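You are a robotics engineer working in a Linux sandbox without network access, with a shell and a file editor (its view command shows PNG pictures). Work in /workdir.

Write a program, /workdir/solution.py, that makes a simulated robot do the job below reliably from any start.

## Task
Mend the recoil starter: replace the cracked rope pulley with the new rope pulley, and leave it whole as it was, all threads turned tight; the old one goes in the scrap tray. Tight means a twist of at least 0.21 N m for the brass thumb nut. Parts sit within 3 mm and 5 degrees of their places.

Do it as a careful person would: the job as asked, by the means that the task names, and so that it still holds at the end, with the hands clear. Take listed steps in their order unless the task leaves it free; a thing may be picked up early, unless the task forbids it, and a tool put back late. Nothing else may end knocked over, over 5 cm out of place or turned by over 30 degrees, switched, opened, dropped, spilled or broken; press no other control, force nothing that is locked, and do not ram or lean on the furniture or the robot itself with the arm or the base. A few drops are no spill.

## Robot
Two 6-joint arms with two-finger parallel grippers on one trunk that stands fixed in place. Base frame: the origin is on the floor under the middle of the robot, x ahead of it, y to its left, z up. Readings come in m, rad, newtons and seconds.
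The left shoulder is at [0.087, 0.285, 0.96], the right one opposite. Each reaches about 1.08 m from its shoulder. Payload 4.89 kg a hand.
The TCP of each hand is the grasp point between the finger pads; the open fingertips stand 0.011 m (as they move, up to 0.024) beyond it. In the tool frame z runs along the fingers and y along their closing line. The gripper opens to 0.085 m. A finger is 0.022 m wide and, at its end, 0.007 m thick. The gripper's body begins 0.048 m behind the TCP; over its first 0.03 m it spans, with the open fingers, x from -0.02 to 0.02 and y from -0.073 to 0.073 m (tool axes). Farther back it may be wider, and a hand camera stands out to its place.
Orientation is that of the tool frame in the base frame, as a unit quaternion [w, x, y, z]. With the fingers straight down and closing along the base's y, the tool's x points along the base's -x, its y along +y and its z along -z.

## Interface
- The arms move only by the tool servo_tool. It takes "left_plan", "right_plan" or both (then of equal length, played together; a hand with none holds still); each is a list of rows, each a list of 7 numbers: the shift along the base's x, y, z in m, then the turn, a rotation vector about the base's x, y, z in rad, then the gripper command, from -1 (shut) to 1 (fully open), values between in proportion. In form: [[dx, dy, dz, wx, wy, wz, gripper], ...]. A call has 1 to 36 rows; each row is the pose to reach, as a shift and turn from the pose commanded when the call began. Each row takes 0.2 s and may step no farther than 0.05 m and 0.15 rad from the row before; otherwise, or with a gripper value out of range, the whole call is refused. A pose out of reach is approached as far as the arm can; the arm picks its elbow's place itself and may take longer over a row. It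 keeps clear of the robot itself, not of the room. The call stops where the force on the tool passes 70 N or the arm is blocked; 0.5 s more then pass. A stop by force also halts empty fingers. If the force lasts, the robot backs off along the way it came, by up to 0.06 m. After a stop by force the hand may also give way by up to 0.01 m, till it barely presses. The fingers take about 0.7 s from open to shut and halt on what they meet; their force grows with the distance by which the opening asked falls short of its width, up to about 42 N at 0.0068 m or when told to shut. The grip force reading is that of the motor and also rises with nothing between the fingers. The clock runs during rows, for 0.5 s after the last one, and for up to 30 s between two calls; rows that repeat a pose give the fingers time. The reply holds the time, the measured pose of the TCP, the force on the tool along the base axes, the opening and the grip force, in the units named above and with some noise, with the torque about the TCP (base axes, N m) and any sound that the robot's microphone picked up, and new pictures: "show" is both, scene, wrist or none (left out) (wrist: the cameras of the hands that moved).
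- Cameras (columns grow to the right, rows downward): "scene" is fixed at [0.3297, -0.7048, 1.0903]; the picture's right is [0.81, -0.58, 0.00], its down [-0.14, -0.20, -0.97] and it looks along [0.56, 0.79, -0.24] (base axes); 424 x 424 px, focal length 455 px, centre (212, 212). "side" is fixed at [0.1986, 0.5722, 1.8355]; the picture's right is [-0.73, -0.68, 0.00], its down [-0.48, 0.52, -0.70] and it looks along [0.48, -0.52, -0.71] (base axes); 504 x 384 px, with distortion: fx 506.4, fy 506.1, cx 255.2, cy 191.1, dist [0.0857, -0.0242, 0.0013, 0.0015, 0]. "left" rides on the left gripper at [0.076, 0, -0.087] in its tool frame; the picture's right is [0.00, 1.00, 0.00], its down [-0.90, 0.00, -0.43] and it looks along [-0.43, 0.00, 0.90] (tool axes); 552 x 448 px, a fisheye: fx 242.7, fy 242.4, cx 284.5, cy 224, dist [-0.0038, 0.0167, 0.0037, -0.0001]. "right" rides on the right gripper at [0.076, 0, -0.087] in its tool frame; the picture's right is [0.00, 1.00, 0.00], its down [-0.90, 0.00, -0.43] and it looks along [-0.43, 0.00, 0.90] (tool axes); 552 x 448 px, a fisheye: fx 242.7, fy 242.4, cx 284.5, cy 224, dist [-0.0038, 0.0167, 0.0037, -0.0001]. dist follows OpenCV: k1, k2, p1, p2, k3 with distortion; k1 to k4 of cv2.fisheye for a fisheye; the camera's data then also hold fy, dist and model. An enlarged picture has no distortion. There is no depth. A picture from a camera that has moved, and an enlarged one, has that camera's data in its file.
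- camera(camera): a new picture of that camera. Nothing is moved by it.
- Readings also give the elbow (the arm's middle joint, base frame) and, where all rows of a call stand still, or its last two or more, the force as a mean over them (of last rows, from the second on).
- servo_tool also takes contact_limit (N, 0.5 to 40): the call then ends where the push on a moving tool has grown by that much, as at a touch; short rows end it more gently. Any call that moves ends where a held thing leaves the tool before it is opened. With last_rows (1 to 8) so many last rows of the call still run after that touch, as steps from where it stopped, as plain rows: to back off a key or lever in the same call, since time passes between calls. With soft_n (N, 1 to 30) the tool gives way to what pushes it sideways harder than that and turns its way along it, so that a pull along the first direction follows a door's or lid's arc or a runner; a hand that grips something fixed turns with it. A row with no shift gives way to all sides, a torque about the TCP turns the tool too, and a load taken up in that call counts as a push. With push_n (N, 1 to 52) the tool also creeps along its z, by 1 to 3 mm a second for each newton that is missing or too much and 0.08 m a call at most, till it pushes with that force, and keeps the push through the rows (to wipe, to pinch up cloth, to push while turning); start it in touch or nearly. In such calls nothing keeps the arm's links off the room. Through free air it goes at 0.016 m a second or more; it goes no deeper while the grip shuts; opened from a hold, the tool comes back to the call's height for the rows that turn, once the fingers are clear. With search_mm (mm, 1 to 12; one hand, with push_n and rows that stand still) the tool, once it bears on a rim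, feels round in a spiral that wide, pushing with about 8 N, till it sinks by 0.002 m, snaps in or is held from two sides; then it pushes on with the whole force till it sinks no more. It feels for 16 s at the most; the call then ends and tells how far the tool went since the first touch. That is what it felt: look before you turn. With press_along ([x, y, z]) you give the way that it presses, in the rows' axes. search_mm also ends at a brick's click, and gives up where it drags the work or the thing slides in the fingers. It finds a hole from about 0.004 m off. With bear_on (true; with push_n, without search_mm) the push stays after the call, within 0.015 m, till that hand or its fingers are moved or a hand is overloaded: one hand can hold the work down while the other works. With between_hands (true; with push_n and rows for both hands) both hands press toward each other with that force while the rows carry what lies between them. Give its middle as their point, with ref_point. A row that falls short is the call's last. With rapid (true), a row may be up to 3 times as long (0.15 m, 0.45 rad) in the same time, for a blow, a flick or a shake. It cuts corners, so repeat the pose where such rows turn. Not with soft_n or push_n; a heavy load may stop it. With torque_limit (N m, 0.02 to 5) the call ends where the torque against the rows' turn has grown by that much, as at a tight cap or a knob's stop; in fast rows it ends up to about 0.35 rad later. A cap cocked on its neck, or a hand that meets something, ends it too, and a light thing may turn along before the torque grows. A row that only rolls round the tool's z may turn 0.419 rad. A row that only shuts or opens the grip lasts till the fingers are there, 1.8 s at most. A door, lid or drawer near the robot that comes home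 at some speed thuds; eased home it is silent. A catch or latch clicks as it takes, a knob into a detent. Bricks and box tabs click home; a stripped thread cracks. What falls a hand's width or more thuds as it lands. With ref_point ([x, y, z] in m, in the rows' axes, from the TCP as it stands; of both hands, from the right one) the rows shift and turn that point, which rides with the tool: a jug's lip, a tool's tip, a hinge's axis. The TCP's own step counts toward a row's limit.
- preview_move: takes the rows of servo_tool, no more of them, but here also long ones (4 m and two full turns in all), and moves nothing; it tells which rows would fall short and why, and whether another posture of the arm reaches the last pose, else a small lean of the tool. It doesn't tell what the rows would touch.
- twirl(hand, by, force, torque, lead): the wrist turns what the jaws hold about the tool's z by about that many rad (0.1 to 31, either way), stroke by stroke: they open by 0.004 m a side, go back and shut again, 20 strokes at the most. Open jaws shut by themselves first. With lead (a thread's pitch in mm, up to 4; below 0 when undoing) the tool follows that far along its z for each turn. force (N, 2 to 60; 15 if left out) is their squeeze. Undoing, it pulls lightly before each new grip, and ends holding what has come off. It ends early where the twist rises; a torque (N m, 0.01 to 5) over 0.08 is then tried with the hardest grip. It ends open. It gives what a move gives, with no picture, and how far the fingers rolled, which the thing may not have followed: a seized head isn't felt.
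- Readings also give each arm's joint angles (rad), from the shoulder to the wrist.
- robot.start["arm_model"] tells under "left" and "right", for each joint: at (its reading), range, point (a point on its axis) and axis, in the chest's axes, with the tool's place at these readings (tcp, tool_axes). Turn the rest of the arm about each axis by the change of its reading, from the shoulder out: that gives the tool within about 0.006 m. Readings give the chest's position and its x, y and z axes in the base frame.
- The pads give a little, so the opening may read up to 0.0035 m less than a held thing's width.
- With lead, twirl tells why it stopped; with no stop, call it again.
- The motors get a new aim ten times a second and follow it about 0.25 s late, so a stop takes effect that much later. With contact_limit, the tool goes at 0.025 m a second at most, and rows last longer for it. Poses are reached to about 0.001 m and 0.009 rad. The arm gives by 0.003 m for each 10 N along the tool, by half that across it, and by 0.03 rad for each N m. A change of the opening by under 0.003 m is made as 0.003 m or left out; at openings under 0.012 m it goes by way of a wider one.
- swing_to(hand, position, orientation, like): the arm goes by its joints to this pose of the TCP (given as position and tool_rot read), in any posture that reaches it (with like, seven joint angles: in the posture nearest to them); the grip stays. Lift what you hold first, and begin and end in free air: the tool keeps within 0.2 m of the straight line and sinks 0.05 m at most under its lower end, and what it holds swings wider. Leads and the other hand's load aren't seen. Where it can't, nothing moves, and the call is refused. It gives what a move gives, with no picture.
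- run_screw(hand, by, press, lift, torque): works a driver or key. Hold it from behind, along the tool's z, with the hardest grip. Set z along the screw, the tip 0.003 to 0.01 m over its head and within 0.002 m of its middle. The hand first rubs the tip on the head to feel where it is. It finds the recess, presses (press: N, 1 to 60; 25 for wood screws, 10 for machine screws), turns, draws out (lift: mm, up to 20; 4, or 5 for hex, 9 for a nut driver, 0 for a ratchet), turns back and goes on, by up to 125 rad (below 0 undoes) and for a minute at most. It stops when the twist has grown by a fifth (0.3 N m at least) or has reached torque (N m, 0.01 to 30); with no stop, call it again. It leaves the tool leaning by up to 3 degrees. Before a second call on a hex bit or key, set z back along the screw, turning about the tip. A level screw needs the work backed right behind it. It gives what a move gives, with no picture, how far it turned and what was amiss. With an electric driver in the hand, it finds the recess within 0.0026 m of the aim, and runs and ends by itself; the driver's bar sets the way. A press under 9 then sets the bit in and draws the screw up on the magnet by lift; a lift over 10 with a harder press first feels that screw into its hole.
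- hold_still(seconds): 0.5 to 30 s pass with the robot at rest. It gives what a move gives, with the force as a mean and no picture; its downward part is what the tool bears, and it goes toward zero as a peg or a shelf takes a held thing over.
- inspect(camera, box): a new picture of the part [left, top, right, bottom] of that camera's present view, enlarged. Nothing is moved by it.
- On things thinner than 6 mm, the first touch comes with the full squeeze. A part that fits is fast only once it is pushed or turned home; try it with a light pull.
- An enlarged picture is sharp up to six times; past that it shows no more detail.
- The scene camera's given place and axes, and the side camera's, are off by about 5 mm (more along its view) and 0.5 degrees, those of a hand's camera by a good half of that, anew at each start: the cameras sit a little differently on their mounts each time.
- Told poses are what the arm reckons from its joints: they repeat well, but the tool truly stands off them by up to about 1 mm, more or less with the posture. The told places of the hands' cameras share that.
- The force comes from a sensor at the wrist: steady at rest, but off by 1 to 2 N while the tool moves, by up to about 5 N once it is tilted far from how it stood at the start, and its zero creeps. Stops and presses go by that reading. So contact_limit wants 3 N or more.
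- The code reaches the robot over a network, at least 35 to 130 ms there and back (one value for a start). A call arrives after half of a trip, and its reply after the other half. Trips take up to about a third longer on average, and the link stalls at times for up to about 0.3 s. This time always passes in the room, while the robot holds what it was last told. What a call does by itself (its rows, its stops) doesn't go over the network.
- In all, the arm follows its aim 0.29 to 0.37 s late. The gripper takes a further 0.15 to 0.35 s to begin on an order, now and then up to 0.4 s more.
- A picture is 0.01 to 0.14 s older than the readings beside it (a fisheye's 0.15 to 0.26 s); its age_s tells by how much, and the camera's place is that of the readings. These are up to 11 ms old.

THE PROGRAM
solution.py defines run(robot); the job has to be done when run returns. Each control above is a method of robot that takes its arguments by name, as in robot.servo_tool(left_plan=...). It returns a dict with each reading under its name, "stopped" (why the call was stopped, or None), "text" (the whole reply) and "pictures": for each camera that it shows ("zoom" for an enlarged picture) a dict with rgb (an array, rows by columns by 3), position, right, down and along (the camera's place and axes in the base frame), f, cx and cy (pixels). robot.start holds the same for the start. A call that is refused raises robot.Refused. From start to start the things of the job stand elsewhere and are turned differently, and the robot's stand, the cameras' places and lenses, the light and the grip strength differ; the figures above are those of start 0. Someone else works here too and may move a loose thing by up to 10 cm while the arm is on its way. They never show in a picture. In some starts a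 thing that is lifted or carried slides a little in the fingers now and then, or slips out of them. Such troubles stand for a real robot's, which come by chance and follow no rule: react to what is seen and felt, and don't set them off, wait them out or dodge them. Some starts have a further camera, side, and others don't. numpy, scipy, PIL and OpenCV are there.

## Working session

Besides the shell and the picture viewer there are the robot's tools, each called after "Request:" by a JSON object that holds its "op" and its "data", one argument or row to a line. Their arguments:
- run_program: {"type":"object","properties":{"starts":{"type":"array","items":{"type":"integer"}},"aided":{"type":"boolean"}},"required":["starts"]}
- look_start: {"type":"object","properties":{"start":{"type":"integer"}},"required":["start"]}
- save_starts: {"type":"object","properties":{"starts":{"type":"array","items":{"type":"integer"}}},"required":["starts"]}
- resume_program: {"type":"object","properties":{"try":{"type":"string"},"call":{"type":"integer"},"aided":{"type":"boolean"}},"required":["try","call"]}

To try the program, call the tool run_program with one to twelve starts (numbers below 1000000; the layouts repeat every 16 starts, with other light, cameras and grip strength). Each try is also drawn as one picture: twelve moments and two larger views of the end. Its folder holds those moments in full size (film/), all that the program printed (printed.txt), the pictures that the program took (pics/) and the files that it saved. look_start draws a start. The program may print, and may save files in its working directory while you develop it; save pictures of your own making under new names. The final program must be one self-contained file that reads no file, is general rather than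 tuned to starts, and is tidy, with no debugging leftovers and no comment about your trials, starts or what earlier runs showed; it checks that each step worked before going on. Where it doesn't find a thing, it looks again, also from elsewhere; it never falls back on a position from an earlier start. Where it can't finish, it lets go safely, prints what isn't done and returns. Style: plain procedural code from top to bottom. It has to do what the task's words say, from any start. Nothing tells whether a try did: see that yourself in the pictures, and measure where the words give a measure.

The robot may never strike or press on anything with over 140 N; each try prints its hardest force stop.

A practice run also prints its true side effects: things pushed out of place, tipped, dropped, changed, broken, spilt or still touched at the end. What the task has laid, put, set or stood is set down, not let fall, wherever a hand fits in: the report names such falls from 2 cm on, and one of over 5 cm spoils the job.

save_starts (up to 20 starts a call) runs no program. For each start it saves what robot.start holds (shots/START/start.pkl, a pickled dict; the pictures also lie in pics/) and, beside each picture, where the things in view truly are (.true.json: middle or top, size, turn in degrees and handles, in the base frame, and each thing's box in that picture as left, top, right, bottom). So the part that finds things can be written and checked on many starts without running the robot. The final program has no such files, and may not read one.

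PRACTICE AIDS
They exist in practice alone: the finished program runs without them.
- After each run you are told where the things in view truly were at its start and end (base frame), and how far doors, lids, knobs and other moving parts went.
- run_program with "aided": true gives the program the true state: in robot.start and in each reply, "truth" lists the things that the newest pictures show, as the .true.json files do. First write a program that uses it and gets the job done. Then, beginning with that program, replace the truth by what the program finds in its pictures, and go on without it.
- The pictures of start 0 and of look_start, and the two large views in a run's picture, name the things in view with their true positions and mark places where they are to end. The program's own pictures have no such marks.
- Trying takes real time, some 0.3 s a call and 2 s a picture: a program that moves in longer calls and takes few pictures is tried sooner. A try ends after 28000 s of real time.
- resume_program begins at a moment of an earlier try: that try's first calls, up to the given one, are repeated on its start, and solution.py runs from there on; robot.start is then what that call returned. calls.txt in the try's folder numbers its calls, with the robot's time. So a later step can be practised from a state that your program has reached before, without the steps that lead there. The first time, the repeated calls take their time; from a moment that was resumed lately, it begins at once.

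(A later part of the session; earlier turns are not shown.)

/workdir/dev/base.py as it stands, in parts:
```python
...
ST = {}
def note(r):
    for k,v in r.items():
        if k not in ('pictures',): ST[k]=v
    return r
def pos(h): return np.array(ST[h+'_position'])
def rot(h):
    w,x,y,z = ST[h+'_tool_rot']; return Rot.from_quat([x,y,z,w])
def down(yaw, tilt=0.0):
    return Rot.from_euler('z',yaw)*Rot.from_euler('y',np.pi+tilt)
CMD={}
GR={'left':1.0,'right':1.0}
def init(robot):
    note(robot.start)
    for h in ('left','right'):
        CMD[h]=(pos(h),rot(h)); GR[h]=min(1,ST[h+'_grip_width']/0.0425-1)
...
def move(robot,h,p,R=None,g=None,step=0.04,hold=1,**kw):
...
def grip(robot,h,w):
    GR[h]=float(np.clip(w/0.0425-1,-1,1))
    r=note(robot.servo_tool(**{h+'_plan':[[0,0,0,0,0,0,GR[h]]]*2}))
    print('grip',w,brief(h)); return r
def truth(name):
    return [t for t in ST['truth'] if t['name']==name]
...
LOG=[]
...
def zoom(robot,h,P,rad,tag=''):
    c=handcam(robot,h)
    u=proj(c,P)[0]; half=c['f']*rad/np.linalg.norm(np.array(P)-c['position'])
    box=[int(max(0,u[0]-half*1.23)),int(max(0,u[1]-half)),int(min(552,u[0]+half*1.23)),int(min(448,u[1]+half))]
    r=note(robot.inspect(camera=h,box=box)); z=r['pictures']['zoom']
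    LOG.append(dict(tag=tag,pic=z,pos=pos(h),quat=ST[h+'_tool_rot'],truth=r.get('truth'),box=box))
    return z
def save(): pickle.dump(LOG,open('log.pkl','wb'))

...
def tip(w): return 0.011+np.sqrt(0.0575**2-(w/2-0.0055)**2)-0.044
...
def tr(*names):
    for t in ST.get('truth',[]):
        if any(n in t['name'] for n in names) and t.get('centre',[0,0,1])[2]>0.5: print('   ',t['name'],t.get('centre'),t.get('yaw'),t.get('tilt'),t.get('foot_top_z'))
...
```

View /workdir/tmp/a.png

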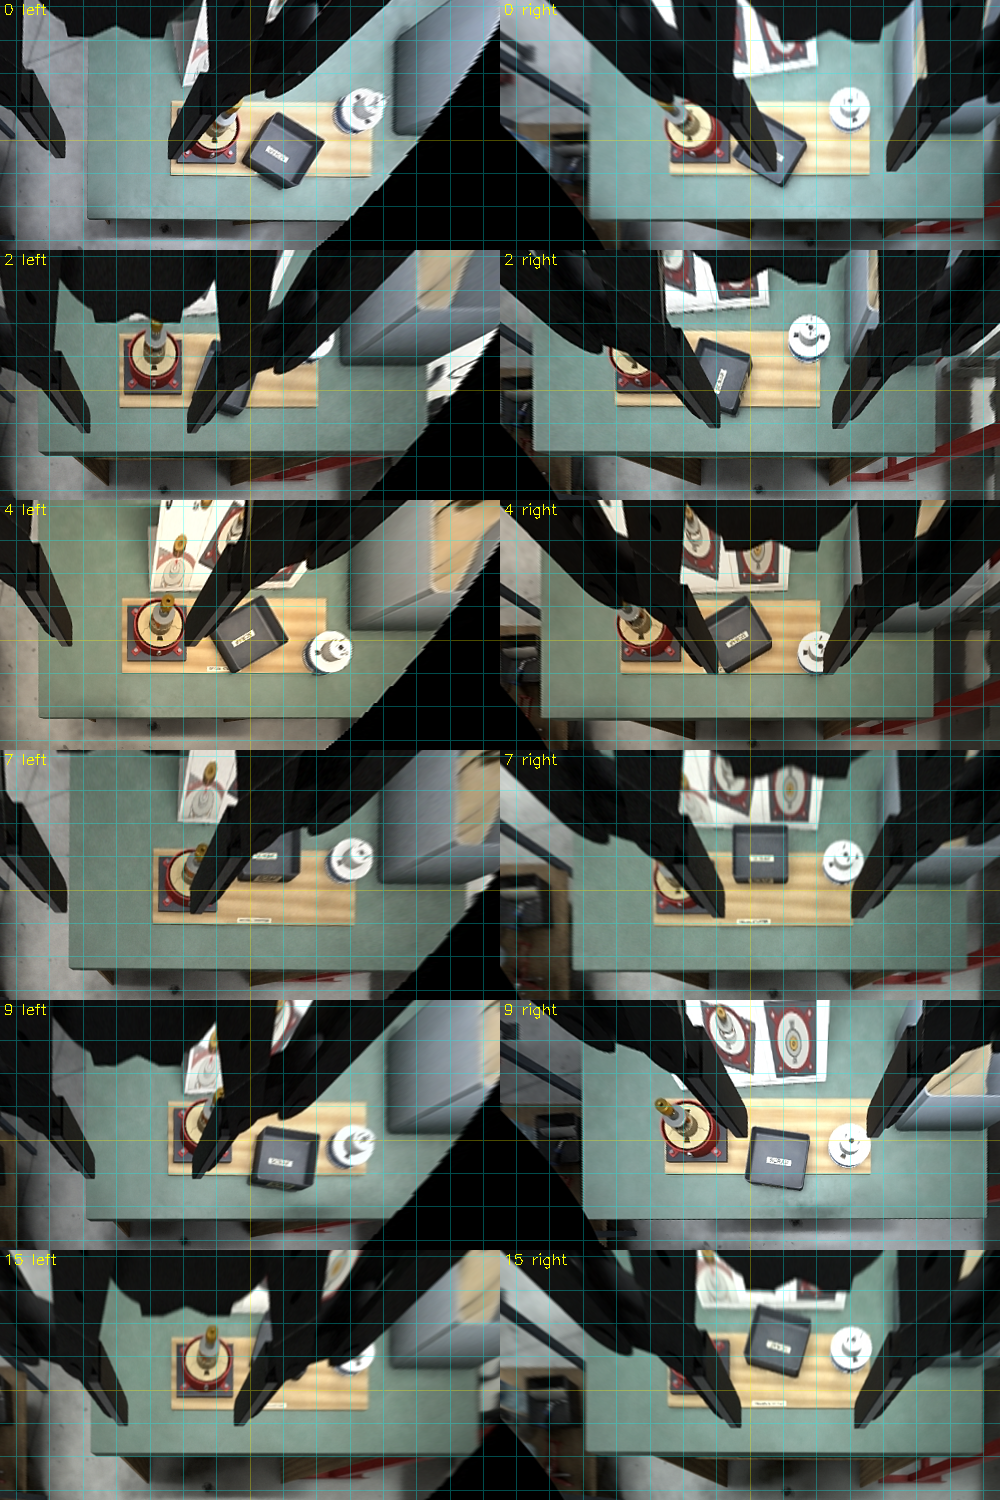

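```bash
cd /workdir; cat > dev/e4.py <<'EOF'
def both(robot,tg,g,**kw):
    D={h:(np.array(p)-pos(h),(R*rot(h).inv()).as_rotvec()) for h,(p,R) in tg.items()}
    n=int(max(max(np.linalg.norm(d)/0.04,np.linalg.norm(w)/0.14) for d,w in D.values()))+1
    pl={h+'_plan':[[float(x) for x in (*(d*min(k,n)/n),*(w*min(k,n)/n),g)] for k in range(1,n+3)] for h,(d,w) in D.items()}
    r=note(robot.servo_tool(**pl,**kw))
    for h in tg: CMD[h]=tg[h]; GR[h]=g
    return r
def keep(r,tag):
    for k,z in r['pictures'].items(): LOG.append(dict(tag=tag+k,pic=z,pos=pos(k),quat=ST[k+'_tool_rot'],truth=r.get('truth')))
def run(robot):
    init(robot)
    c=np.array(truth('brass thumb nut')[0]['centre']); tr('new rope','scrap tray')
    r=both(robot,{'left':([0.78,0.22,1.0],down(0,-0.26)),'right':([0.78,-0.22,1.0],down(0,-0.26))},1.0,show='wrist'); keep(r,'survey'); tr('new rope','scrap tray')
    n=np.array(truth('new rope pulley')[0]['centre'])
    h='left'
    for yw in (0,80,-80):
        move(robot,h,[c[0],c[1],0.885],down(np.radians(yw)),hold=2); zoom(robot,h,[c[0],c[1],0.795],0.07,'cal')
    move(robot,h,[c[0],c[1],0.875],down(0),g=-1); move(robot,h,[c[0],c[1],0.855],contact_limit=3,step=0.002)
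    LOG.append(dict(tag='touch',pos=pos(h),F=ST['left_force']))
    move(robot,h,[c[0],c[1],0.9]); move(robot,h,[0.65,0.4,1.0])
    h='right'
    u=n[:2]-[0.06,-0.42]; d=np.linalg.norm(u); a=np.arctan2(u[1],u[0]); tl=np.clip((d-0.88)/0.22,0,0.5); R=down(a,-tl); ax=R.apply([0,0,1])
    g=np.array([n[0],n[1],n[2]+0.002])-ax*(tip(0.058)-0.002)+[0,0,0.002+0.008*tl]
    move(robot,h,g+[0,0,0.07],R,hold=2); zoom(robot,h,[n[0],n[1],0.77],0.07,'new'); tr('new rope','scrap tray')
    n2=np.array(truth('new rope pulley')[0]['centre'])
    if np.linalg.norm(n2-n)>0.003:
        print('MOVED',n2-n); g=g+n2-n; n=n2; move(robot,h,g+[0,0,0.07],R,hold=2); zoom(robot,h,[n[0],n[1],0.77],0.07,'new')
    move(robot,h,g); grip(robot,h,0.04)
    move(robot,h,g+[0,0,0.03]); zoom(robot,h,[n[0],n[1],0.80],0.07,'held'); tr('new rope')
    q=np.array([c[0]-0.17,-0.15,g[2]+0.03])
    for k,p in enumerate((q,q+[0,0,0.05],q+[0,0.1,0.05],q)):
        move(robot,h,p,step=0.015)
        if ST['stopped'] or k%2: zoom(robot,h,pos(h)+ax*0.02,0.07,'held'); tr('new rope'); print('   rel',pos(h)-p, pos(h))
        if ST['stopped']: print(ST['text'][-300:]); break
    else:
        move(robot,h,q-[0,0,0.05],contact_limit=3,step=0.003); grip(robot,h,0.085)
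    move(robot,h,pos(h)+[0,0,0.08],hold=2); zoom(robot,h,[*pos(h)[:2],0.77],0.09,'end'); tr('new rope','scrap tray')
    save()
EOF
cat dev/base.py dev/e4.py > solution.py
```

```text
(no output)
```

Request:
{"op": "run_program", "data": {
  "starts": [1,2,3,4,5,6,7,8,9,10,11,15],
  "aided": true
}}

```text
start 1: the program ran to its end; ended at 46 s after 27 calls; force stops 0; side effects: none; picture: runs/012_start1/film.png
truly, at the start (base frame, m): new rope pulley middle [0.81, -0.281, 0.766], turned 106.0 degrees; pawl middle [0.864, 0.176, 0.802], turned 28.0 degrees; pawl middle [0.846, 0.204, 0.802], turned -152.0 degrees; friction plate middle [0.855, 0.19, 0.816], turned -90.0 degrees; brass thumb nut middle [0.855, 0.19, 0.83], turned -90.0 degrees; cracked rope pulley middle [0.855, 0.19, 0.786], turned -90.0 degrees; scrap top [0.895, -0.051, 0.75], turned 89.0 degrees; starter housing middle [0.855, 0.19, 0.789], turned -90.0 degrees
truly, at the end (base frame, m): new rope pulley middle [0.684, -0.15, 0.76], turned 106.0 degrees; pawl middle [0.864, 0.176, 0.802], turned 28.0 degrees; pawl middle [0.846, 0.204, 0.802], turned -152.0 degrees; friction plate middle [0.855, 0.19, 0.816], turned -90.0 degrees; brass thumb nut middle [0.855, 0.19, 0.83], turned -90.0 degrees; cracked rope pulley middle [0.855, 0.19, 0.786], turned -90.0 degrees; scrap top [0.895, -0.051, 0.75], turned 89.0 degrees; starter board middle [0.855, -0.01, 0.743], turned -90.0 degrees; scrap tray middle [0.895, -0.051, 0.759], turned 89.0 degrees; starter housing middle [0.855, 0.19, 0.789], turned -90.0 degrees
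, 0.8] T=[0.03, 0.01, 0.0] w=0.0 gf=29.9 stop=stopped in row 9 (left hand): the force 
move [0.855 0.19  0.9  ] t=19.4 p=[0.8547, 0.1902, 0.9001] yaw=-0.23 F=[0.3, 0.2, -0.6] T=[-0.03, 0.05, -0.02] w=0.0 gf=29.4 stop=None
move [0.65 0.4  1.  ] t=21.9 p=[0.6503, 0.4001, 0.9994] yaw=-0.11 F=[0.1, -0.2, 0.1] T=[0.01, 0.03, 0.02] w=0.0 gf=29.8 stop=None
move [ 0.81   -0.281   0.8575] t=23.8 p=[0.8098, -0.2818, 0.8576] yaw=10.55 F=[0.0, 0.8, 0.0] T=[-0.11, 0.0, 0.01] w=0.0851 gf=0.0 stop=None
    new rope pulley [0.81, -0.281, 0.766] 106.0 0 [0.746, 0.786]
    scrap tray [0.895, -0.051, 0.759] 89.0 0 [0.746, 0.772]
move [ 0.81   -0.281   0.7875] t=25.2 p=[0.8102, -0.2808, 0.7874] yaw=10.55 F=[0.3, 0.2, 0.4] T=[-0.03, 0.04, 0.03] w=0.0851 gf=0.2 stop=None
grip 0.04 t=27.2 p=[0.8101, -0.2808, 0.7876] yaw=10.55 F=[0.4, -0.1, 0.7] T=[-0.01, 0.02, 0.0] w=0.0576 gf=40.4 stop=None
move [ 0.81   -0.281   0.8175] t=28.3 p=[0.8104, -0.2809, 0.8172] yaw=10.55 F=[0.1, 0.2, -1.9] T=[-0.04, 0.01, 0.0] w=0.0576 gf=40.6 stop=None
    new rope pulley [0.81, -0.281, 0.795] 106.0 0 [0.775, 0.815]
move [ 0.685  -0.15    0.8175] t=31.9 p=[0.6849, -0.1499, 0.8177] yaw=10.55 F=[0.3, -0.1, -0.9] T=[0.0, 0.02, 0.01] w=0.0576 gf=40.6 stop=None
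move [ 0.685  -0.15    0.8675] t=33.7 p=[0.6849, -0.15, 0.868] yaw=10.55 F=[0.1, 0.1, -1.4] T=[-0.01, -0.01, 0.01] w=0.0576 gf=40.6 stop=None
    new rope pulley [0.685, -0.15, 0.846] 106.0 0 [0.826, 0.866]
   rel [-0.0001      0.          0.00052143] [ 0.6849 -0.15    0.868 ]
move [ 0.685  -0.05    0.8675] t=36.2 p=[0.6852, -0.0496, 0.8672] yaw=10.21 F=[0.0, -0.3, -0.8] T=[0.03, 0.0, 0.01] w=0.0576 gf=40.8 stop=None
move [ 0.685  -0.15    0.8175] t=38.7 p=[0.685, -0.1506, 0.8169] yaw=10.44 F=[0.3, 0.8, -0.8] T=[-0.11, 0.04, 0.0] w=0.0576 gf=40.9 stop=None
    new rope pulley [0.685, -0.151, 0.795] 106.0 0 [0.775, 0.815]
   rel [ 0.         -0.0006     -0.00057857] [ 0.685  -0.1506  0.8169]
move [ 0.685  -0.15    0.7675] t=42.3 p=[0.6847, -0.1503, 0.7818] yaw=10.44 F=[0.1, 0.4, 0.1] T=[-0.04, -0.07, 0.02] w=0.0576 gf=40.6 stop=stopped in row 15 (right hand): the forc
grip 0.085 t=44.0 p=[0.6847, -0.1503, 0.7818] yaw=10.44 F=[0.0, 0.1, 0.2] T=[-0.02, 0.01, 0.01] w=0.0848 gf=0.1 stop=None
move [ 0.6847 -0.1503  0.8618] t=45.6 p=[0.6852, -0.1496, 0.8618] yaw=10.44 F=[0.0, 0.4, 0.1] T=[-0.07, 0.01, -0.01] w=0.0848 gf=0.2 stop=None
    new rope pulley [0.684, -0.15, 0.76] 106.0 0 [0.74, 0.78]
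    scrap tray [0.895, -0.051, 0.759] 89.0 0 [0.746, 0.772]

start 2: the program ran to its end; ended at 45 s after 27 calls; force stops 0; side effects: none; picture: runs/012_start2/film.png
truly, at the start (base frame, m): new rope pulley middle [0.979, -0.174, 0.766], turned 176.0 degrees; pawl middle [0.914, 0.276, 0.802], turned 28.0 degrees; pawl middle [0.896, 0.304, 0.802], turned -152.0 degrees; friction plate middle [0.905, 0.29, 0.816], turned -90.0 degrees; brass thumb nut middle [0.905, 0.29, 0.83], turned -90.0 degrees; cracked rope pulley middle [0.905, 0.29, 0.786], turned -90.0 degrees; scrap top [0.862, 0.081, 0.75], turned -19.0 degrees; starter housing middle [0.905, 0.29, 0.789], turned -90.0 degrees; scrap tray middle [0.862, 0.081, 0.759], turned -19.0 degrees
truly, at the end (base frame, m): new rope pulley middle [0.74, -0.148, 0.763], turned 177.0 degrees; pawl middle [0.914, 0.276, 0.802], turned 28.0 degrees; pawl middle [0.896, 0.304, 0.802], turned -152.0 degrees; friction plate middle [0.905, 0.29, 0.816], turned -90.0 degrees; brass thumb nut middle [0.905, 0.29, 0.83], turned -90.0 degrees; cracked rope pulley middle [0.905, 0.29, 0.786], turned -90.0 degrees; scrap top [0.862, 0.081, 0.75], turned -19.0 degrees; scrap tray middle [0.862, 0.081, 0.759], turned -19.0 degrees; starter board middle [0.905, 0.09, 0.743], turned -90.0 degrees; starter housing middle [0.905, 0.29, 0.789], turned -90.0 degrees; washing tub middle [1.07, -0.415, 0.79], turned 180.0 degrees; beige work shorts middle [1.085, -0.413, 0.777], its own corners (two of the hem, then the upper outer ends) [[1.096, -0.364, 0.745], [0.978, -0.37, 0.745], [0.964, -0.478, 0.747], [1.114, -0.504, 0.747]], the middle of its top edge [1.009, -0.433, 0.745], 18% lying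 open
-0.06, 0.0] w=0.0 gf=34.2 stop=stopped in row 10 (left hand): the force
move [0.905 0.29  0.9  ] t=19.2 p=[0.9045, 0.2901, 0.9002] yaw=-0.11 F=[-0.4, -0.3, 0.5] T=[0.03, -0.06, -0.01] w=0.0 gf=34.7 stop=None
move [0.65 0.4  1.  ] t=21.7 p=[0.6503, 0.3998, 0.9996] yaw=0.00 F=[-0.5, 0.0, 0.3] T=[0.0, -0.08, 0.0] w=0.0 gf=34.5 stop=None
move [ 0.9736 -0.1754  0.8592] t=24.1 p=[0.9736, -0.1758, 0.859] yaw=14.90 F=[-0.2, 0.6, 0.3] T=[-0.12, 0.0, -0.06] w=0.0852 gf=0.1 stop=None
    new rope pulley [0.979, -0.174, 0.766] 176.0 0 [0.746, 0.786]
    scrap tray [0.862, 0.081, 0.759] -19.0 0 [0.746, 0.772]
move [ 0.9736 -0.1754  0.7892] t=25.4 p=[0.9736, -0.1756, 0.7894] yaw=14.90 F=[-0.1, 0.7, 0.4] T=[-0.09, 0.02, -0.04] w=0.0852 gf=0.0 stop=None
grip 0.04 t=27.1 p=[0.9734, -0.1756, 0.7898] yaw=14.90 F=[-0.8, 0.6, 1.7] T=[-0.2, 0.05, -0.07] w=0.0569 gf=43.0 stop=None
move [ 0.9736 -0.1754  0.8192] t=28.2 p=[0.9739, -0.1753, 0.8187] yaw=14.77 F=[0.3, 0.2, -0.4] T=[-0.04, 0.11, -0.02] w=0.0569 gf=42.6 stop=None
    new rope pulley [0.979, -0.173, 0.795] 176.0 1 [0.774, 0.816]
move [ 0.735  -0.15    0.8192] t=32.5 p=[0.7346, -0.1498, 0.8193] yaw=14.78 F=[1.0, 0.3, 0.0] T=[-0.04, 0.22, -0.01] w=0.0569 gf=42.8 stop=None
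move [ 0.735  -0.15    0.8692] t=34.1 p=[0.7347, -0.1498, 0.8689] yaw=14.78 F=[0.2, 1.3, -0.5] T=[-0.19, 0.05, -0.07] w=0.0569 gf=42.7 stop=None
    new rope pulley [0.74, -0.148, 0.845] 176.0 0 [0.825, 0.865]
   rel [-0.0003      0.0002     -0.00026198] [ 0.7347 -0.1498  0.8689]
move [ 0.735  -0.05    0.8692] t=36.5 p=[0.7355, -0.0504, 0.8691] yaw=15.13 F=[0.2, 0.7, -0.3] T=[-0.12, 0.07, -0.04] w=0.0569 gf=43.0 stop=None
move [ 0.735  -0.15    0.8192] t=38.9 p=[0.7352, -0.1498, 0.8193] yaw=14.89 F=[0.0, 0.7, -0.7] T=[-0.11, 0.04, -0.05] w=0.0569 gf=42.5 stop=None
    new rope pulley [0.74, -0.148, 0.796] 176.0 0 [0.775, 0.816]
   rel [0.0002     0.0002     0.00013802] [ 0.7352 -0.1498  0.8193]
move [ 0.735  -0.15    0.7692] t=42.3 p=[0.7348, -0.1499, 0.7888] yaw=14.78 F=[0.4, 0.7, -0.5] T=[-0.09, 0.1, -0.03] w=0.0569 gf=43.4 stop=stopped in row 13 (right hand): the forc
grip 0.085 t=43.9 p=[0.7351, -0.1499, 0.7894] yaw=14.77 F=[0.1, 0.0, 0.5] T=[-0.02, 0.04, -0.01] w=0.0852 gf=0.0 stop=None
move [ 0.7351 -0.1499  0.8694] t=45.4 p=[0.7346, -0.1498, 0.8688] yaw=14.78 F=[0.4, 0.7, -0.2] T=[-0.1, 0.07, -0.06] w=0.0852 gf=0.0 stop=None
    new rope pulley [0.74, -0.148, 0.763] 177.0 3 [0.74, 0.786]
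    scrap tray [0.862, 0.081, 0.759] -19.0 0 [0.746, 0.772]

start 3: the program ran to its end; ended at 47 s after 27 calls; force stops 0; side effects: none; picture: runs/012_start3/film.png
truly, at the start (base frame, m): new rope pulley middle [0.908, -0.258, 0.766], turned 51.0 degrees; friction plate middle [0.855, 0.19, 0.816], turned -90.0 degrees; brass thumb nut middle [0.855, 0.19, 0.83], turned -90.0 degrees; cracked rope pulley middle [0.855, 0.19, 0.786], turned -90.0 degrees; scrap top [0.913, -0.035, 0.75], turned 31.0 degrees
truly, at the end (base frame, m): new rope pulley middle [0.684, -0.15, 0.76], turned 51.0 degrees; friction plate middle [0.855, 0.19, 0.816], turned -90.0 degrees; brass thumb nut middle [0.855, 0.19, 0.83], turned -90.0 degrees; cracked rope pulley middle [0.855, 0.19, 0.786], turned -90.0 degrees; scrap top [0.913, -0.035, 0.75], turned 31.0 degrees; starter board middle [0.855, -0.01, 0.743], turned -90.0 degrees; scrap tray middle [0.913, -0.035, 0.759], turned 31.0 degrees; starter housing middle [0.855, 0.19, 0.789], turned -90.0 degrees
 0.0, 1.5] T=[0.0, 0.04, 0.0] w=0.0 gf=28.0 stop=stopped in row 9 (left hand): the force 
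move [0.855 0.19  0.9  ] t=19.6 p=[0.8549, 0.19, 0.8999] yaw=0.11 F=[0.6, 1.2, 0.0] T=[-0.16, 0.08, 0.0] w=0.0 gf=27.7 stop=None
move [0.65 0.4  1.  ] t=22.1 p=[0.6499, 0.4, 0.9995] yaw=0.11 F=[1.2, 0.1, 0.7] T=[-0.01, 0.16, -0.02] w=0.0 gf=28.4 stop=None
move [ 0.908  -0.258   0.8575] t=24.2 p=[0.9074, -0.2584, 0.8577] yaw=10.55 F=[0.4, 0.5, -0.4] T=[-0.1, 0.04, 0.0] w=0.0853 gf=0.0 stop=None
    new rope pulley [0.908, -0.258, 0.766] 51.0 0 [0.746, 0.786]
    scrap tray [0.913, -0.035, 0.759] 31.0 0 [0.746, 0.772]
move [ 0.908  -0.258   0.7875] t=25.6 p=[0.9084, -0.2579, 0.7874] yaw=11.14 F=[-0.1, 0.2, 0.0] T=[-0.05, -0.02, 0.0] w=0.0853 gf=0.0 stop=None
grip 0.04 t=27.4 p=[0.9083, -0.2579, 0.7877] yaw=11.14 F=[-0.3, 1.0, -0.1] T=[-0.03, 0.01, 0.01] w=0.0571 gf=35.2 stop=None
move [ 0.908  -0.258   0.8175] t=28.5 p=[0.9083, -0.2588, 0.8171] yaw=10.55 F=[0.1, 0.5, -1.5] T=[-0.08, -0.01, 0.0] w=0.0571 gf=34.4 stop=None
    new rope pulley [0.907, -0.259, 0.796] 50.0 1 [0.775, 0.816]
move [ 0.685  -0.15    0.8175] t=32.9 p=[0.6849, -0.1496, 0.8177] yaw=11.14 F=[0.1, 0.4, -1.1] T=[-0.05, 0.0, 0.02] w=0.0571 gf=34.5 stop=None
move [ 0.685  -0.15    0.8675] t=34.8 p=[0.6849, -0.15, 0.8677] yaw=10.55 F=[0.3, 0.3, -1.6] T=[-0.03, 0.02, -0.02] w=0.0571 gf=35.0 stop=None
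    new rope pulley [0.684, -0.15, 0.846] 51.0 0 [0.825, 0.866]
   rel [-0.0001      0.          0.00022143] [ 0.6849 -0.15    0.8677]
move [ 0.685  -0.05    0.8675] t=37.2 p=[0.6853, -0.0495, 0.8676] yaw=10.55 F=[-0.2, 0.3, -1.5] T=[-0.04, -0.04, 0.0] w=0.0571 gf=34.6 stop=None
move [ 0.685  -0.15    0.8175] t=39.7 p=[0.6845, -0.1502, 0.8174] yaw=11.02 F=[0.3, 0.9, -1.2] T=[-0.11, 0.04, 0.01] w=0.0571 gf=34.9 stop=None
    new rope pulley [0.684, -0.151, 0.796] 51.0 0 [0.775, 0.816]
   rel [-0.0005     -0.0002     -0.00007857] [ 0.6845 -0.1502  0.8174]
move [ 0.685  -0.15    0.7675] t=43.2 p=[0.685, -0.1497, 0.782] yaw=11.14 F=[0.0, 0.4, -1.1] T=[-0.05, -0.03, 0.02] w=0.0571 gf=33.8 stop=stopped in row 14 (right hand): the forc
grip 0.085 t=45.0 p=[0.685, -0.1497, 0.782] yaw=11.14 F=[-0.3, 0.2, 0.0] T=[-0.03, -0.07, 0.01] w=0.0853 gf=0.1 stop=None
move [ 0.685  -0.1497  0.862 ] t=46.5 p=[0.6847, -0.1504, 0.8622] yaw=11.02 F=[-0.6, 0.3, -0.5] T=[-0.04, -0.09, 0.0] w=0.0853 gf=0.1 stop=None
    new rope pulley [0.684, -0.15, 0.76] 51.0 0 [0.74, 0.78]
    scrap tray [0.913, -0.035, 0.759] 31.0 0 [0.746, 0.772]

start 4: the program ran to its end; ended at 46 s after 27 calls; force stops 0; side effects: none; picture: runs/012_start4/film.png
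truly, at the start (base frame, m): new rope pulley middle [0.797, -0.198, 0.766], turned -176.0 degrees; pawl middle [0.864, 0.276, 0.802], turned 28.0 degrees; friction plate middle [0.855, 0.29, 0.816], turned -90.0 degrees; brass thumb nut middle [0.855, 0.29, 0.83], turned -90.0 degrees; cracked rope pulley middle [0.855, 0.29, 0.786], turned -90.0 degrees; scrap top [0.843, 0.038, 0.75], turned 120.0 degrees; starter housing middle [0.855, 0.29, 0.789], turned -90.0 degrees; scrap tray middle [0.843, 0.038, 0.759], turned 120.0 degrees; starter board middle [0.855, 0.09, 0.743], turned -90.0 degrees
truly, at the end (base frame, m): new rope pulley middle [0.685, -0.15, 0.76], turned -177.0 degrees; pawl middle [0.846, 0.304, 0.802], turned -152.0 degrees; friction plate middle [0.855, 0.29, 0.816], turned -90.0 degrees; brass thumb nut middle [0.855, 0.29, 0.83], turned -90.0 degrees; cracked rope pulley middle [0.855, 0.29, 0.786], turned -90.0 degrees; scrap top [0.843, 0.038, 0.75], turned 120.0 degrees; scrap tray middle [0.843, 0.038, 0.759], turned 120.0 degrees; starter board middle [0.855, 0.09, 0.743], turned -90.0 degrees; starter housing middle [0.855, 0.29, 0.789], turned -90.0 degrees; washing tub middle [1.02, -0.415, 0.79], turned 180.0 degrees; beige work shorts middle [1.035, -0.413, 0.777], its own corners (two of the hem, then the upper outer ends) [[1.046, -0.364, 0.745], [0.928, -0.369, 0.745], [0.914, -0.478, 0.747], [1.064, -0.504, 0.747]], the middle of its top edge [0.959, -0.433, 0.745], 18% lying open
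.07, 0.0] w=0.0 gf=34.2 stop=stopped in row 9 (left hand): the force 
move [0.855 0.29  0.9  ] t=20.3 p=[0.8552, 0.2908, 0.8998] yaw=-0.11 F=[-0.6, 0.0, -1.0] T=[-0.01, -0.1, -0.03] w=0.0 gf=34.2 stop=None
move [0.65 0.4  1.  ] t=22.7 p=[0.6502, 0.3998, 1.0001] yaw=-0.11 F=[0.6, 0.4, -1.1] T=[-0.05, 0.07, -0.01] w=0.0 gf=34.7 stop=None
move [ 0.797  -0.198   0.8575] t=24.7 p=[0.797, -0.1982, 0.857] yaw=16.55 F=[0.1, 0.0, -0.1] T=[0.01, 0.0, 0.01] w=0.0853 gf=0.0 stop=None
    new rope pulley [0.797, -0.198, 0.766] -176.0 0 [0.746, 0.786]
    scrap tray [0.843, 0.038, 0.759] 120.0 0 [0.746, 0.772]
move [ 0.797  -0.198   0.7875] t=26.2 p=[0.7964, -0.1976, 0.7882] yaw=17.02 F=[1.2, 0.1, 0.9] T=[-0.01, 0.15, 0.0] w=0.0853 gf=0.1 stop=None
grip 0.04 t=28.0 p=[0.7964, -0.1978, 0.7886] yaw=17.02 F=[0.6, -1.8, 1.2] T=[0.02, 0.07, -0.01] w=0.0563 gf=43.0 stop=None
move [ 0.797  -0.198   0.8175] t=29.2 p=[0.7972, -0.1981, 0.8166] yaw=17.02 F=[-0.3, -0.1, -1.7] T=[0.02, -0.05, -0.02] w=0.0563 gf=42.9 stop=None
    new rope pulley [0.797, -0.197, 0.794] -176.0 0 [0.774, 0.814]
move [ 0.685  -0.15    0.8175] t=32.1 p=[0.6857, -0.1501, 0.8182] yaw=16.68 F=[0.4, -1.1, -1.3] T=[0.17, 0.06, -0.01] w=0.0563 gf=43.0 stop=None
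move [ 0.685  -0.15    0.8675] t=33.9 p=[0.6846, -0.1499, 0.8671] yaw=16.68 F=[0.2, -0.4, -0.6] T=[0.05, 0.02, -0.01] w=0.0563 gf=42.5 stop=None
    new rope pulley [0.685, -0.149, 0.845] -176.0 0 [0.824, 0.865]
   rel [-0.0004      0.0001     -0.00037857] [ 0.6846 -0.1499  0.8671]
move [ 0.685  -0.05    0.8675] t=36.4 p=[0.6849, -0.0497, 0.8675] yaw=16.68 F=[1.2, -0.7, -1.0] T=[0.1, 0.15, -0.01] w=0.0563 gf=42.6 stop=None
move [ 0.685  -0.15    0.8175] t=39.0 p=[0.6852, -0.1505, 0.8174] yaw=16.68 F=[0.7, -0.2, -1.3] T=[0.02, 0.09, 0.01] w=0.0563 gf=43.1 stop=None
    new rope pulley [0.685, -0.15, 0.795] -176.0 0 [0.774, 0.815]
   rel [ 0.0002     -0.0005     -0.00007857] [ 0.6852 -0.1505  0.8174]
move [ 0.685  -0.15    0.7675] t=42.6 p=[0.6853, -0.15, 0.783] yaw=16.68 F=[0.4, -0.1, -1.2] T=[0.02, 0.05, 0.01] w=0.0563 gf=43.0 stop=stopped in row 14 (right hand): the forc
grip 0.085 t=44.4 p=[0.6853, -0.15, 0.7831] yaw=16.68 F=[0.2, -0.2, 0.3] T=[0.04, 0.03, 0.0] w=0.0853 gf=0.1 stop=None
move [ 0.6853 -0.15    0.8631] t=46.0 p=[0.6853, -0.1501, 0.8633] yaw=16.68 F=[-0.1, -0.3, -0.3] T=[0.04, -0.03, -0.01] w=0.0853 gf=0.0 stop=None
    new rope pulley [0.685, -0.15, 0.76] -177.0 0 [0.74, 0.78]
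    scrap tray [0.843, 0.038, 0.759] 120.0 0 [0.746, 0.772]

start 5: the program ran to its end; ended at 46 s after 27 calls; force stops 0; side effects: none; picture: runs/012_start5/film.png
truly, at the start (base frame, m): new rope pulley middle [0.959, -0.152, 0.766], turned -162.0 degrees; pawl middle [0.914, 0.226, 0.802], turned 28.0 degrees; pawl middle [0.896, 0.254, 0.802], turned -152.0 degrees; friction plate middle [0.905, 0.24, 0.816], turned -90.0 degrees; brass thumb nut middle [0.905, 0.24, 0.83], turned -90.0 degrees; cracked rope pulley middle [0.905, 0.24, 0.786], turned -90.0 degrees; scrap top [0.848, 0.048, 0.75], turned -12.0 degrees; scrap tray middle [0.848, 0.048, 0.759], turned -12.0 degrees; starter board middle [0.905, 0.04, 0.743], turned -90.0 degrees; starter housing middle [0.905, 0.24, 0.789], turned -90.0 degrees
truly, at the end (base frame, m): new rope pulley middle [0.739, -0.148, 0.763], turned -161.0 degrees; pawl middle [0.914, 0.226, 0.802], turned 28.0 degrees; pawl middle [0.896, 0.254, 0.802], turned -152.0 degrees; friction plate middle [0.905, 0.24, 0.816], turned -90.0 degrees; brass thumb nut middle [0.905, 0.24, 0.83], turned -90.0 degrees; cracked rope pulley middle [0.905, 0.24, 0.786], turned -90.0 degrees; scrap top [0.848, 0.048, 0.75], turned -12.0 degrees; scrap tray middle [0.848, 0.048, 0.759], turned -12.0 degrees; starter board middle [0.905, 0.04, 0.743], turned -90.0 degrees; starter housing middle [0.905, 0.24, 0.789], turned -90.0 degrees; spares board middle [1.025, -0.12, 0.548], turned -90.0 degrees
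.05, -0.02, 0.01] w=0.0 gf=30.7 stop=stopped in row 10 (left hand): the force
move [0.905 0.24  0.9  ] t=19.9 p=[0.9049, 0.24, 0.8996] yaw=-0.34 F=[-0.1, 0.2, -0.6] T=[-0.02, -0.02, -0.03] w=0.0 gf=30.8 stop=None
move [0.65 0.4  1.  ] t=22.4 p=[0.6497, 0.4002, 1.0004] yaw=-0.34 F=[0.3, 0.1, -0.4] T=[-0.01, 0.03, 0.01] w=0.0 gf=31.3 stop=None
move [ 0.9546 -0.1533  0.859 ] t=24.8 p=[0.9538, -0.1539, 0.8588] yaw=16.26 F=[-0.4, -0.3, -0.2] T=[0.04, -0.08, 0.01] w=0.0853 gf=0.1 stop=None
    new rope pulley [0.959, -0.152, 0.766] -162.0 0 [0.746, 0.786]
    scrap tray [0.848, 0.048, 0.759] -12.0 0 [0.746, 0.772]
move [ 0.9546 -0.1533  0.789 ] t=26.2 p=[0.9551, -0.153, 0.7895] yaw=16.72 F=[-0.3, 0.1, -0.3] T=[0.0, -0.09, 0.01] w=0.0853 gf=0.1 stop=None
grip 0.04 t=27.9 p=[0.9551, -0.153, 0.7897] yaw=16.72 F=[0.5, 0.8, -0.2] T=[-0.07, -0.06, 0.03] w=0.058 gf=41.1 stop=None
move [ 0.9546 -0.1533  0.819 ] t=29.1 p=[0.955, -0.1531, 0.818] yaw=16.72 F=[-0.2, 0.1, -1.7] T=[-0.01, -0.06, 0.0] w=0.058 gf=40.5 stop=None
    new rope pulley [0.959, -0.152, 0.795] -161.0 0 [0.774, 0.815]
move [ 0.735 -0.15   0.819] t=33.1 p=[0.7348, -0.1503, 0.8194] yaw=16.15 F=[-0.5, 0.5, -1.4] T=[-0.05, -0.08, 0.0] w=0.058 gf=41.0 stop=None
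move [ 0.735 -0.15   0.869] t=34.9 p=[0.7353, -0.1494, 0.8697] yaw=16.72 F=[-1.0, -0.2, -1.9] T=[0.05, -0.17, -0.01] w=0.058 gf=40.9 stop=None
    new rope pulley [0.739, -0.148, 0.846] -161.0 0 [0.826, 0.866]
   rel [0.0003     0.0006     0.00071474] [ 0.7353 -0.1494  0.8697]
move [ 0.735 -0.05   0.869] t=37.3 p=[0.7347, -0.0508, 0.8686] yaw=16.26 F=[-0.3, -0.1, -1.5] T=[0.01, -0.05, 0.0] w=0.058 gf=40.6 stop=None
move [ 0.735 -0.15   0.819] t=39.8 p=[0.7348, -0.1497, 0.8192] yaw=16.38 F=[-0.4, -0.1, -1.3] T=[0.02, -0.05, 0.02] w=0.058 gf=40.9 stop=None
    new rope pulley [0.738, -0.149, 0.795] -162.0 0 [0.775, 0.816]
   rel [-0.0002      0.0003      0.00021474] [ 0.7348 -0.1497  0.8192]
move [ 0.735 -0.15   0.769] t=43.0 p=[0.7347, -0.1497, 0.7885] yaw=16.38 F=[-0.1, -0.1, -2.1] T=[0.02, -0.05, 0.02] w=0.058 gf=41.0 stop=stopped in row 13 (right hand): the forc
grip 0.085 t=44.5 p=[0.7352, -0.1496, 0.7895] yaw=16.95 F=[0.3, 0.0, -0.6] T=[0.03, 0.0, 0.01] w=0.0853 gf=0.0 stop=None
move [ 0.7352 -0.1496  0.8695] t=46.1 p=[0.7348, -0.1496, 0.8691] yaw=16.03 F=[0.0, 0.7, -0.6] T=[-0.07, -0.04, -0.01] w=0.0853 gf=0.1 stop=None
    new rope pulley [0.739, -0.148, 0.763] -161.0 3 [0.739, 0.787]
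    scrap tray [0.848, 0.048, 0.759] -12.0 0 [0.746, 0.772]

start 6: the program ran to its end; ended at 44 s after 27 calls; force stops 0; side effects: none; picture: runs/012_start6/film.png
truly, at the start (base frame, m): new rope pulley middle [0.81, -0.191, 0.766], turned 165.0 degrees; pawl middle [0.914, 0.226, 0.802], turned 28.0 degrees; pawl middle [0.896, 0.254, 0.802], turned -152.0 degrees; friction plate middle [0.905, 0.24, 0.816], turned -90.0 degrees; brass thumb nut middle [0.905, 0.24, 0.83], turned -90.0 degrees; cracked rope pulley middle [0.905, 0.24, 0.786], turned -90.0 degrees; scrap top [0.865, 0.031, 0.75], turned -179.0 degrees; scrap tray middle [0.865, 0.031, 0.759], turned -179.0 degrees
truly, at the end (base frame, m): new rope pulley middle [0.734, -0.15, 0.76], turned 165.0 degrees; pawl middle [0.914, 0.226, 0.802], turned 28.0 degrees; pawl middle [0.896, 0.254, 0.802], turned -152.0 degrees; friction plate middle [0.905, 0.24, 0.816], turned -90.0 degrees; brass thumb nut middle [0.905, 0.24, 0.83], turned -90.0 degrees; cracked rope pulley middle [0.905, 0.24, 0.786], turned -90.0 degrees; scrap top [0.865, 0.031, 0.75], turned -179.0 degrees; scrap tray middle [0.865, 0.031, 0.759], turned -179.0 degrees; starter board middle [0.905, 0.04, 0.743], turned -90.0 degrees; starter housing middle [0.905, 0.24, 0.789], turned -90.0 degrees
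-0.02, 0.02] w=0.0 gf=31.7 stop=stopped in row 10 (left hand): the force
move [0.905 0.24  0.9  ] t=19.6 p=[0.9045, 0.2407, 0.9] yaw=-0.11 F=[-0.9, -0.1, 0.0] T=[0.01, -0.13, 0.0] w=0.0 gf=30.3 stop=None
move [0.65 0.4  1.  ] t=22.9 p=[0.6511, 0.3993, 1.0006] yaw=-0.11 F=[-0.3, -0.1, 0.1] T=[0.01, -0.03, 0.0] w=0.0 gf=30.3 stop=None
move [ 0.81   -0.191   0.8575] t=24.7 p=[0.8097, -0.1908, 0.8572] yaw=17.14 F=[-0.2, 0.0, -0.6] T=[0.01, -0.01, 0.01] w=0.0851 gf=0.0 stop=None
    new rope pulley [0.81, -0.191, 0.766] 165.0 0 [0.746, 0.786]
    scrap tray [0.865, 0.031, 0.759] -179.0 0 [0.746, 0.772]
move [ 0.81   -0.191   0.7875] t=26.0 p=[0.8106, -0.1909, 0.7875] yaw=16.68 F=[-0.4, -0.1, 0.1] T=[0.02, -0.08, 0.04] w=0.0851 gf=0.1 stop=None
grip 0.04 t=28.0 p=[0.8107, -0.1911, 0.7877] yaw=16.68 F=[0.0, -1.0, 0.4] T=[0.07, -0.07, -0.01] w=0.058 gf=42.1 stop=None
move [ 0.81   -0.191   0.8175] t=29.0 p=[0.8101, -0.1907, 0.8179] yaw=17.14 F=[-0.5, -0.1, -1.7] T=[0.0, -0.06, -0.01] w=0.058 gf=42.0 stop=None
    new rope pulley [0.809, -0.191, 0.796] 166.0 0 [0.776, 0.816]
move [ 0.735  -0.15    0.8175] t=31.1 p=[0.7348, -0.1504, 0.8171] yaw=17.14 F=[-0.1, -0.3, -1.6] T=[0.05, -0.02, 0.02] w=0.058 gf=42.2 stop=None
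move [ 0.735  -0.15    0.8675] t=32.7 p=[0.7353, -0.1497, 0.868] yaw=16.68 F=[-0.6, -0.1, -2.2] T=[0.02, -0.1, 0.01] w=0.058 gf=41.4 stop=None
    new rope pulley [0.734, -0.15, 0.846] 165.0 0 [0.826, 0.866]
   rel [0.0003     0.0003     0.00052143] [ 0.7353 -0.1497  0.868 ]
move [ 0.735  -0.05    0.8675] t=35.0 p=[0.7349, -0.0499, 0.8674] yaw=17.25 F=[-0.4, -0.9, -1.6] T=[0.12, -0.07, 0.01] w=0.058 gf=42.1 stop=None
move [ 0.735  -0.15    0.8175] t=37.4 p=[0.7344, -0.1504, 0.8168] yaw=16.80 F=[-0.5, -0.1, -1.6] T=[0.02, -0.07, 0.03] w=0.058 gf=41.6 stop=None
    new rope pulley [0.734, -0.151, 0.795] 165.0 0 [0.775, 0.815]
   rel [-0.0006     -0.0004     -0.00067857] [ 0.7344 -0.1504  0.8168]
move [ 0.735  -0.15    0.7675] t=41.0 p=[0.735, -0.1498, 0.7817] yaw=16.80 F=[-0.3, -0.4, 0.3] T=[0.15, -0.04, 0.0] w=0.058 gf=41.9 stop=stopped in row 15 (right hand): the forc
grip 0.085 t=42.4 p=[0.735, -0.1498, 0.7817] yaw=16.80 F=[-0.4, -0.3, -0.3] T=[0.03, -0.05, 0.03] w=0.0851 gf=0.2 stop=None
move [ 0.735  -0.1498  0.8617] t=43.8 p=[0.735, -0.1502, 0.8615] yaw=16.80 F=[-0.2, -0.1, -0.3] T=[0.01, -0.04, 0.02] w=0.0851 gf=0.0 stop=None
    new rope pulley [0.734, -0.15, 0.76] 165.0 0 [0.74, 0.78]
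    scrap tray [0.865, 0.031, 0.759] -179.0 0 [0.746, 0.772]

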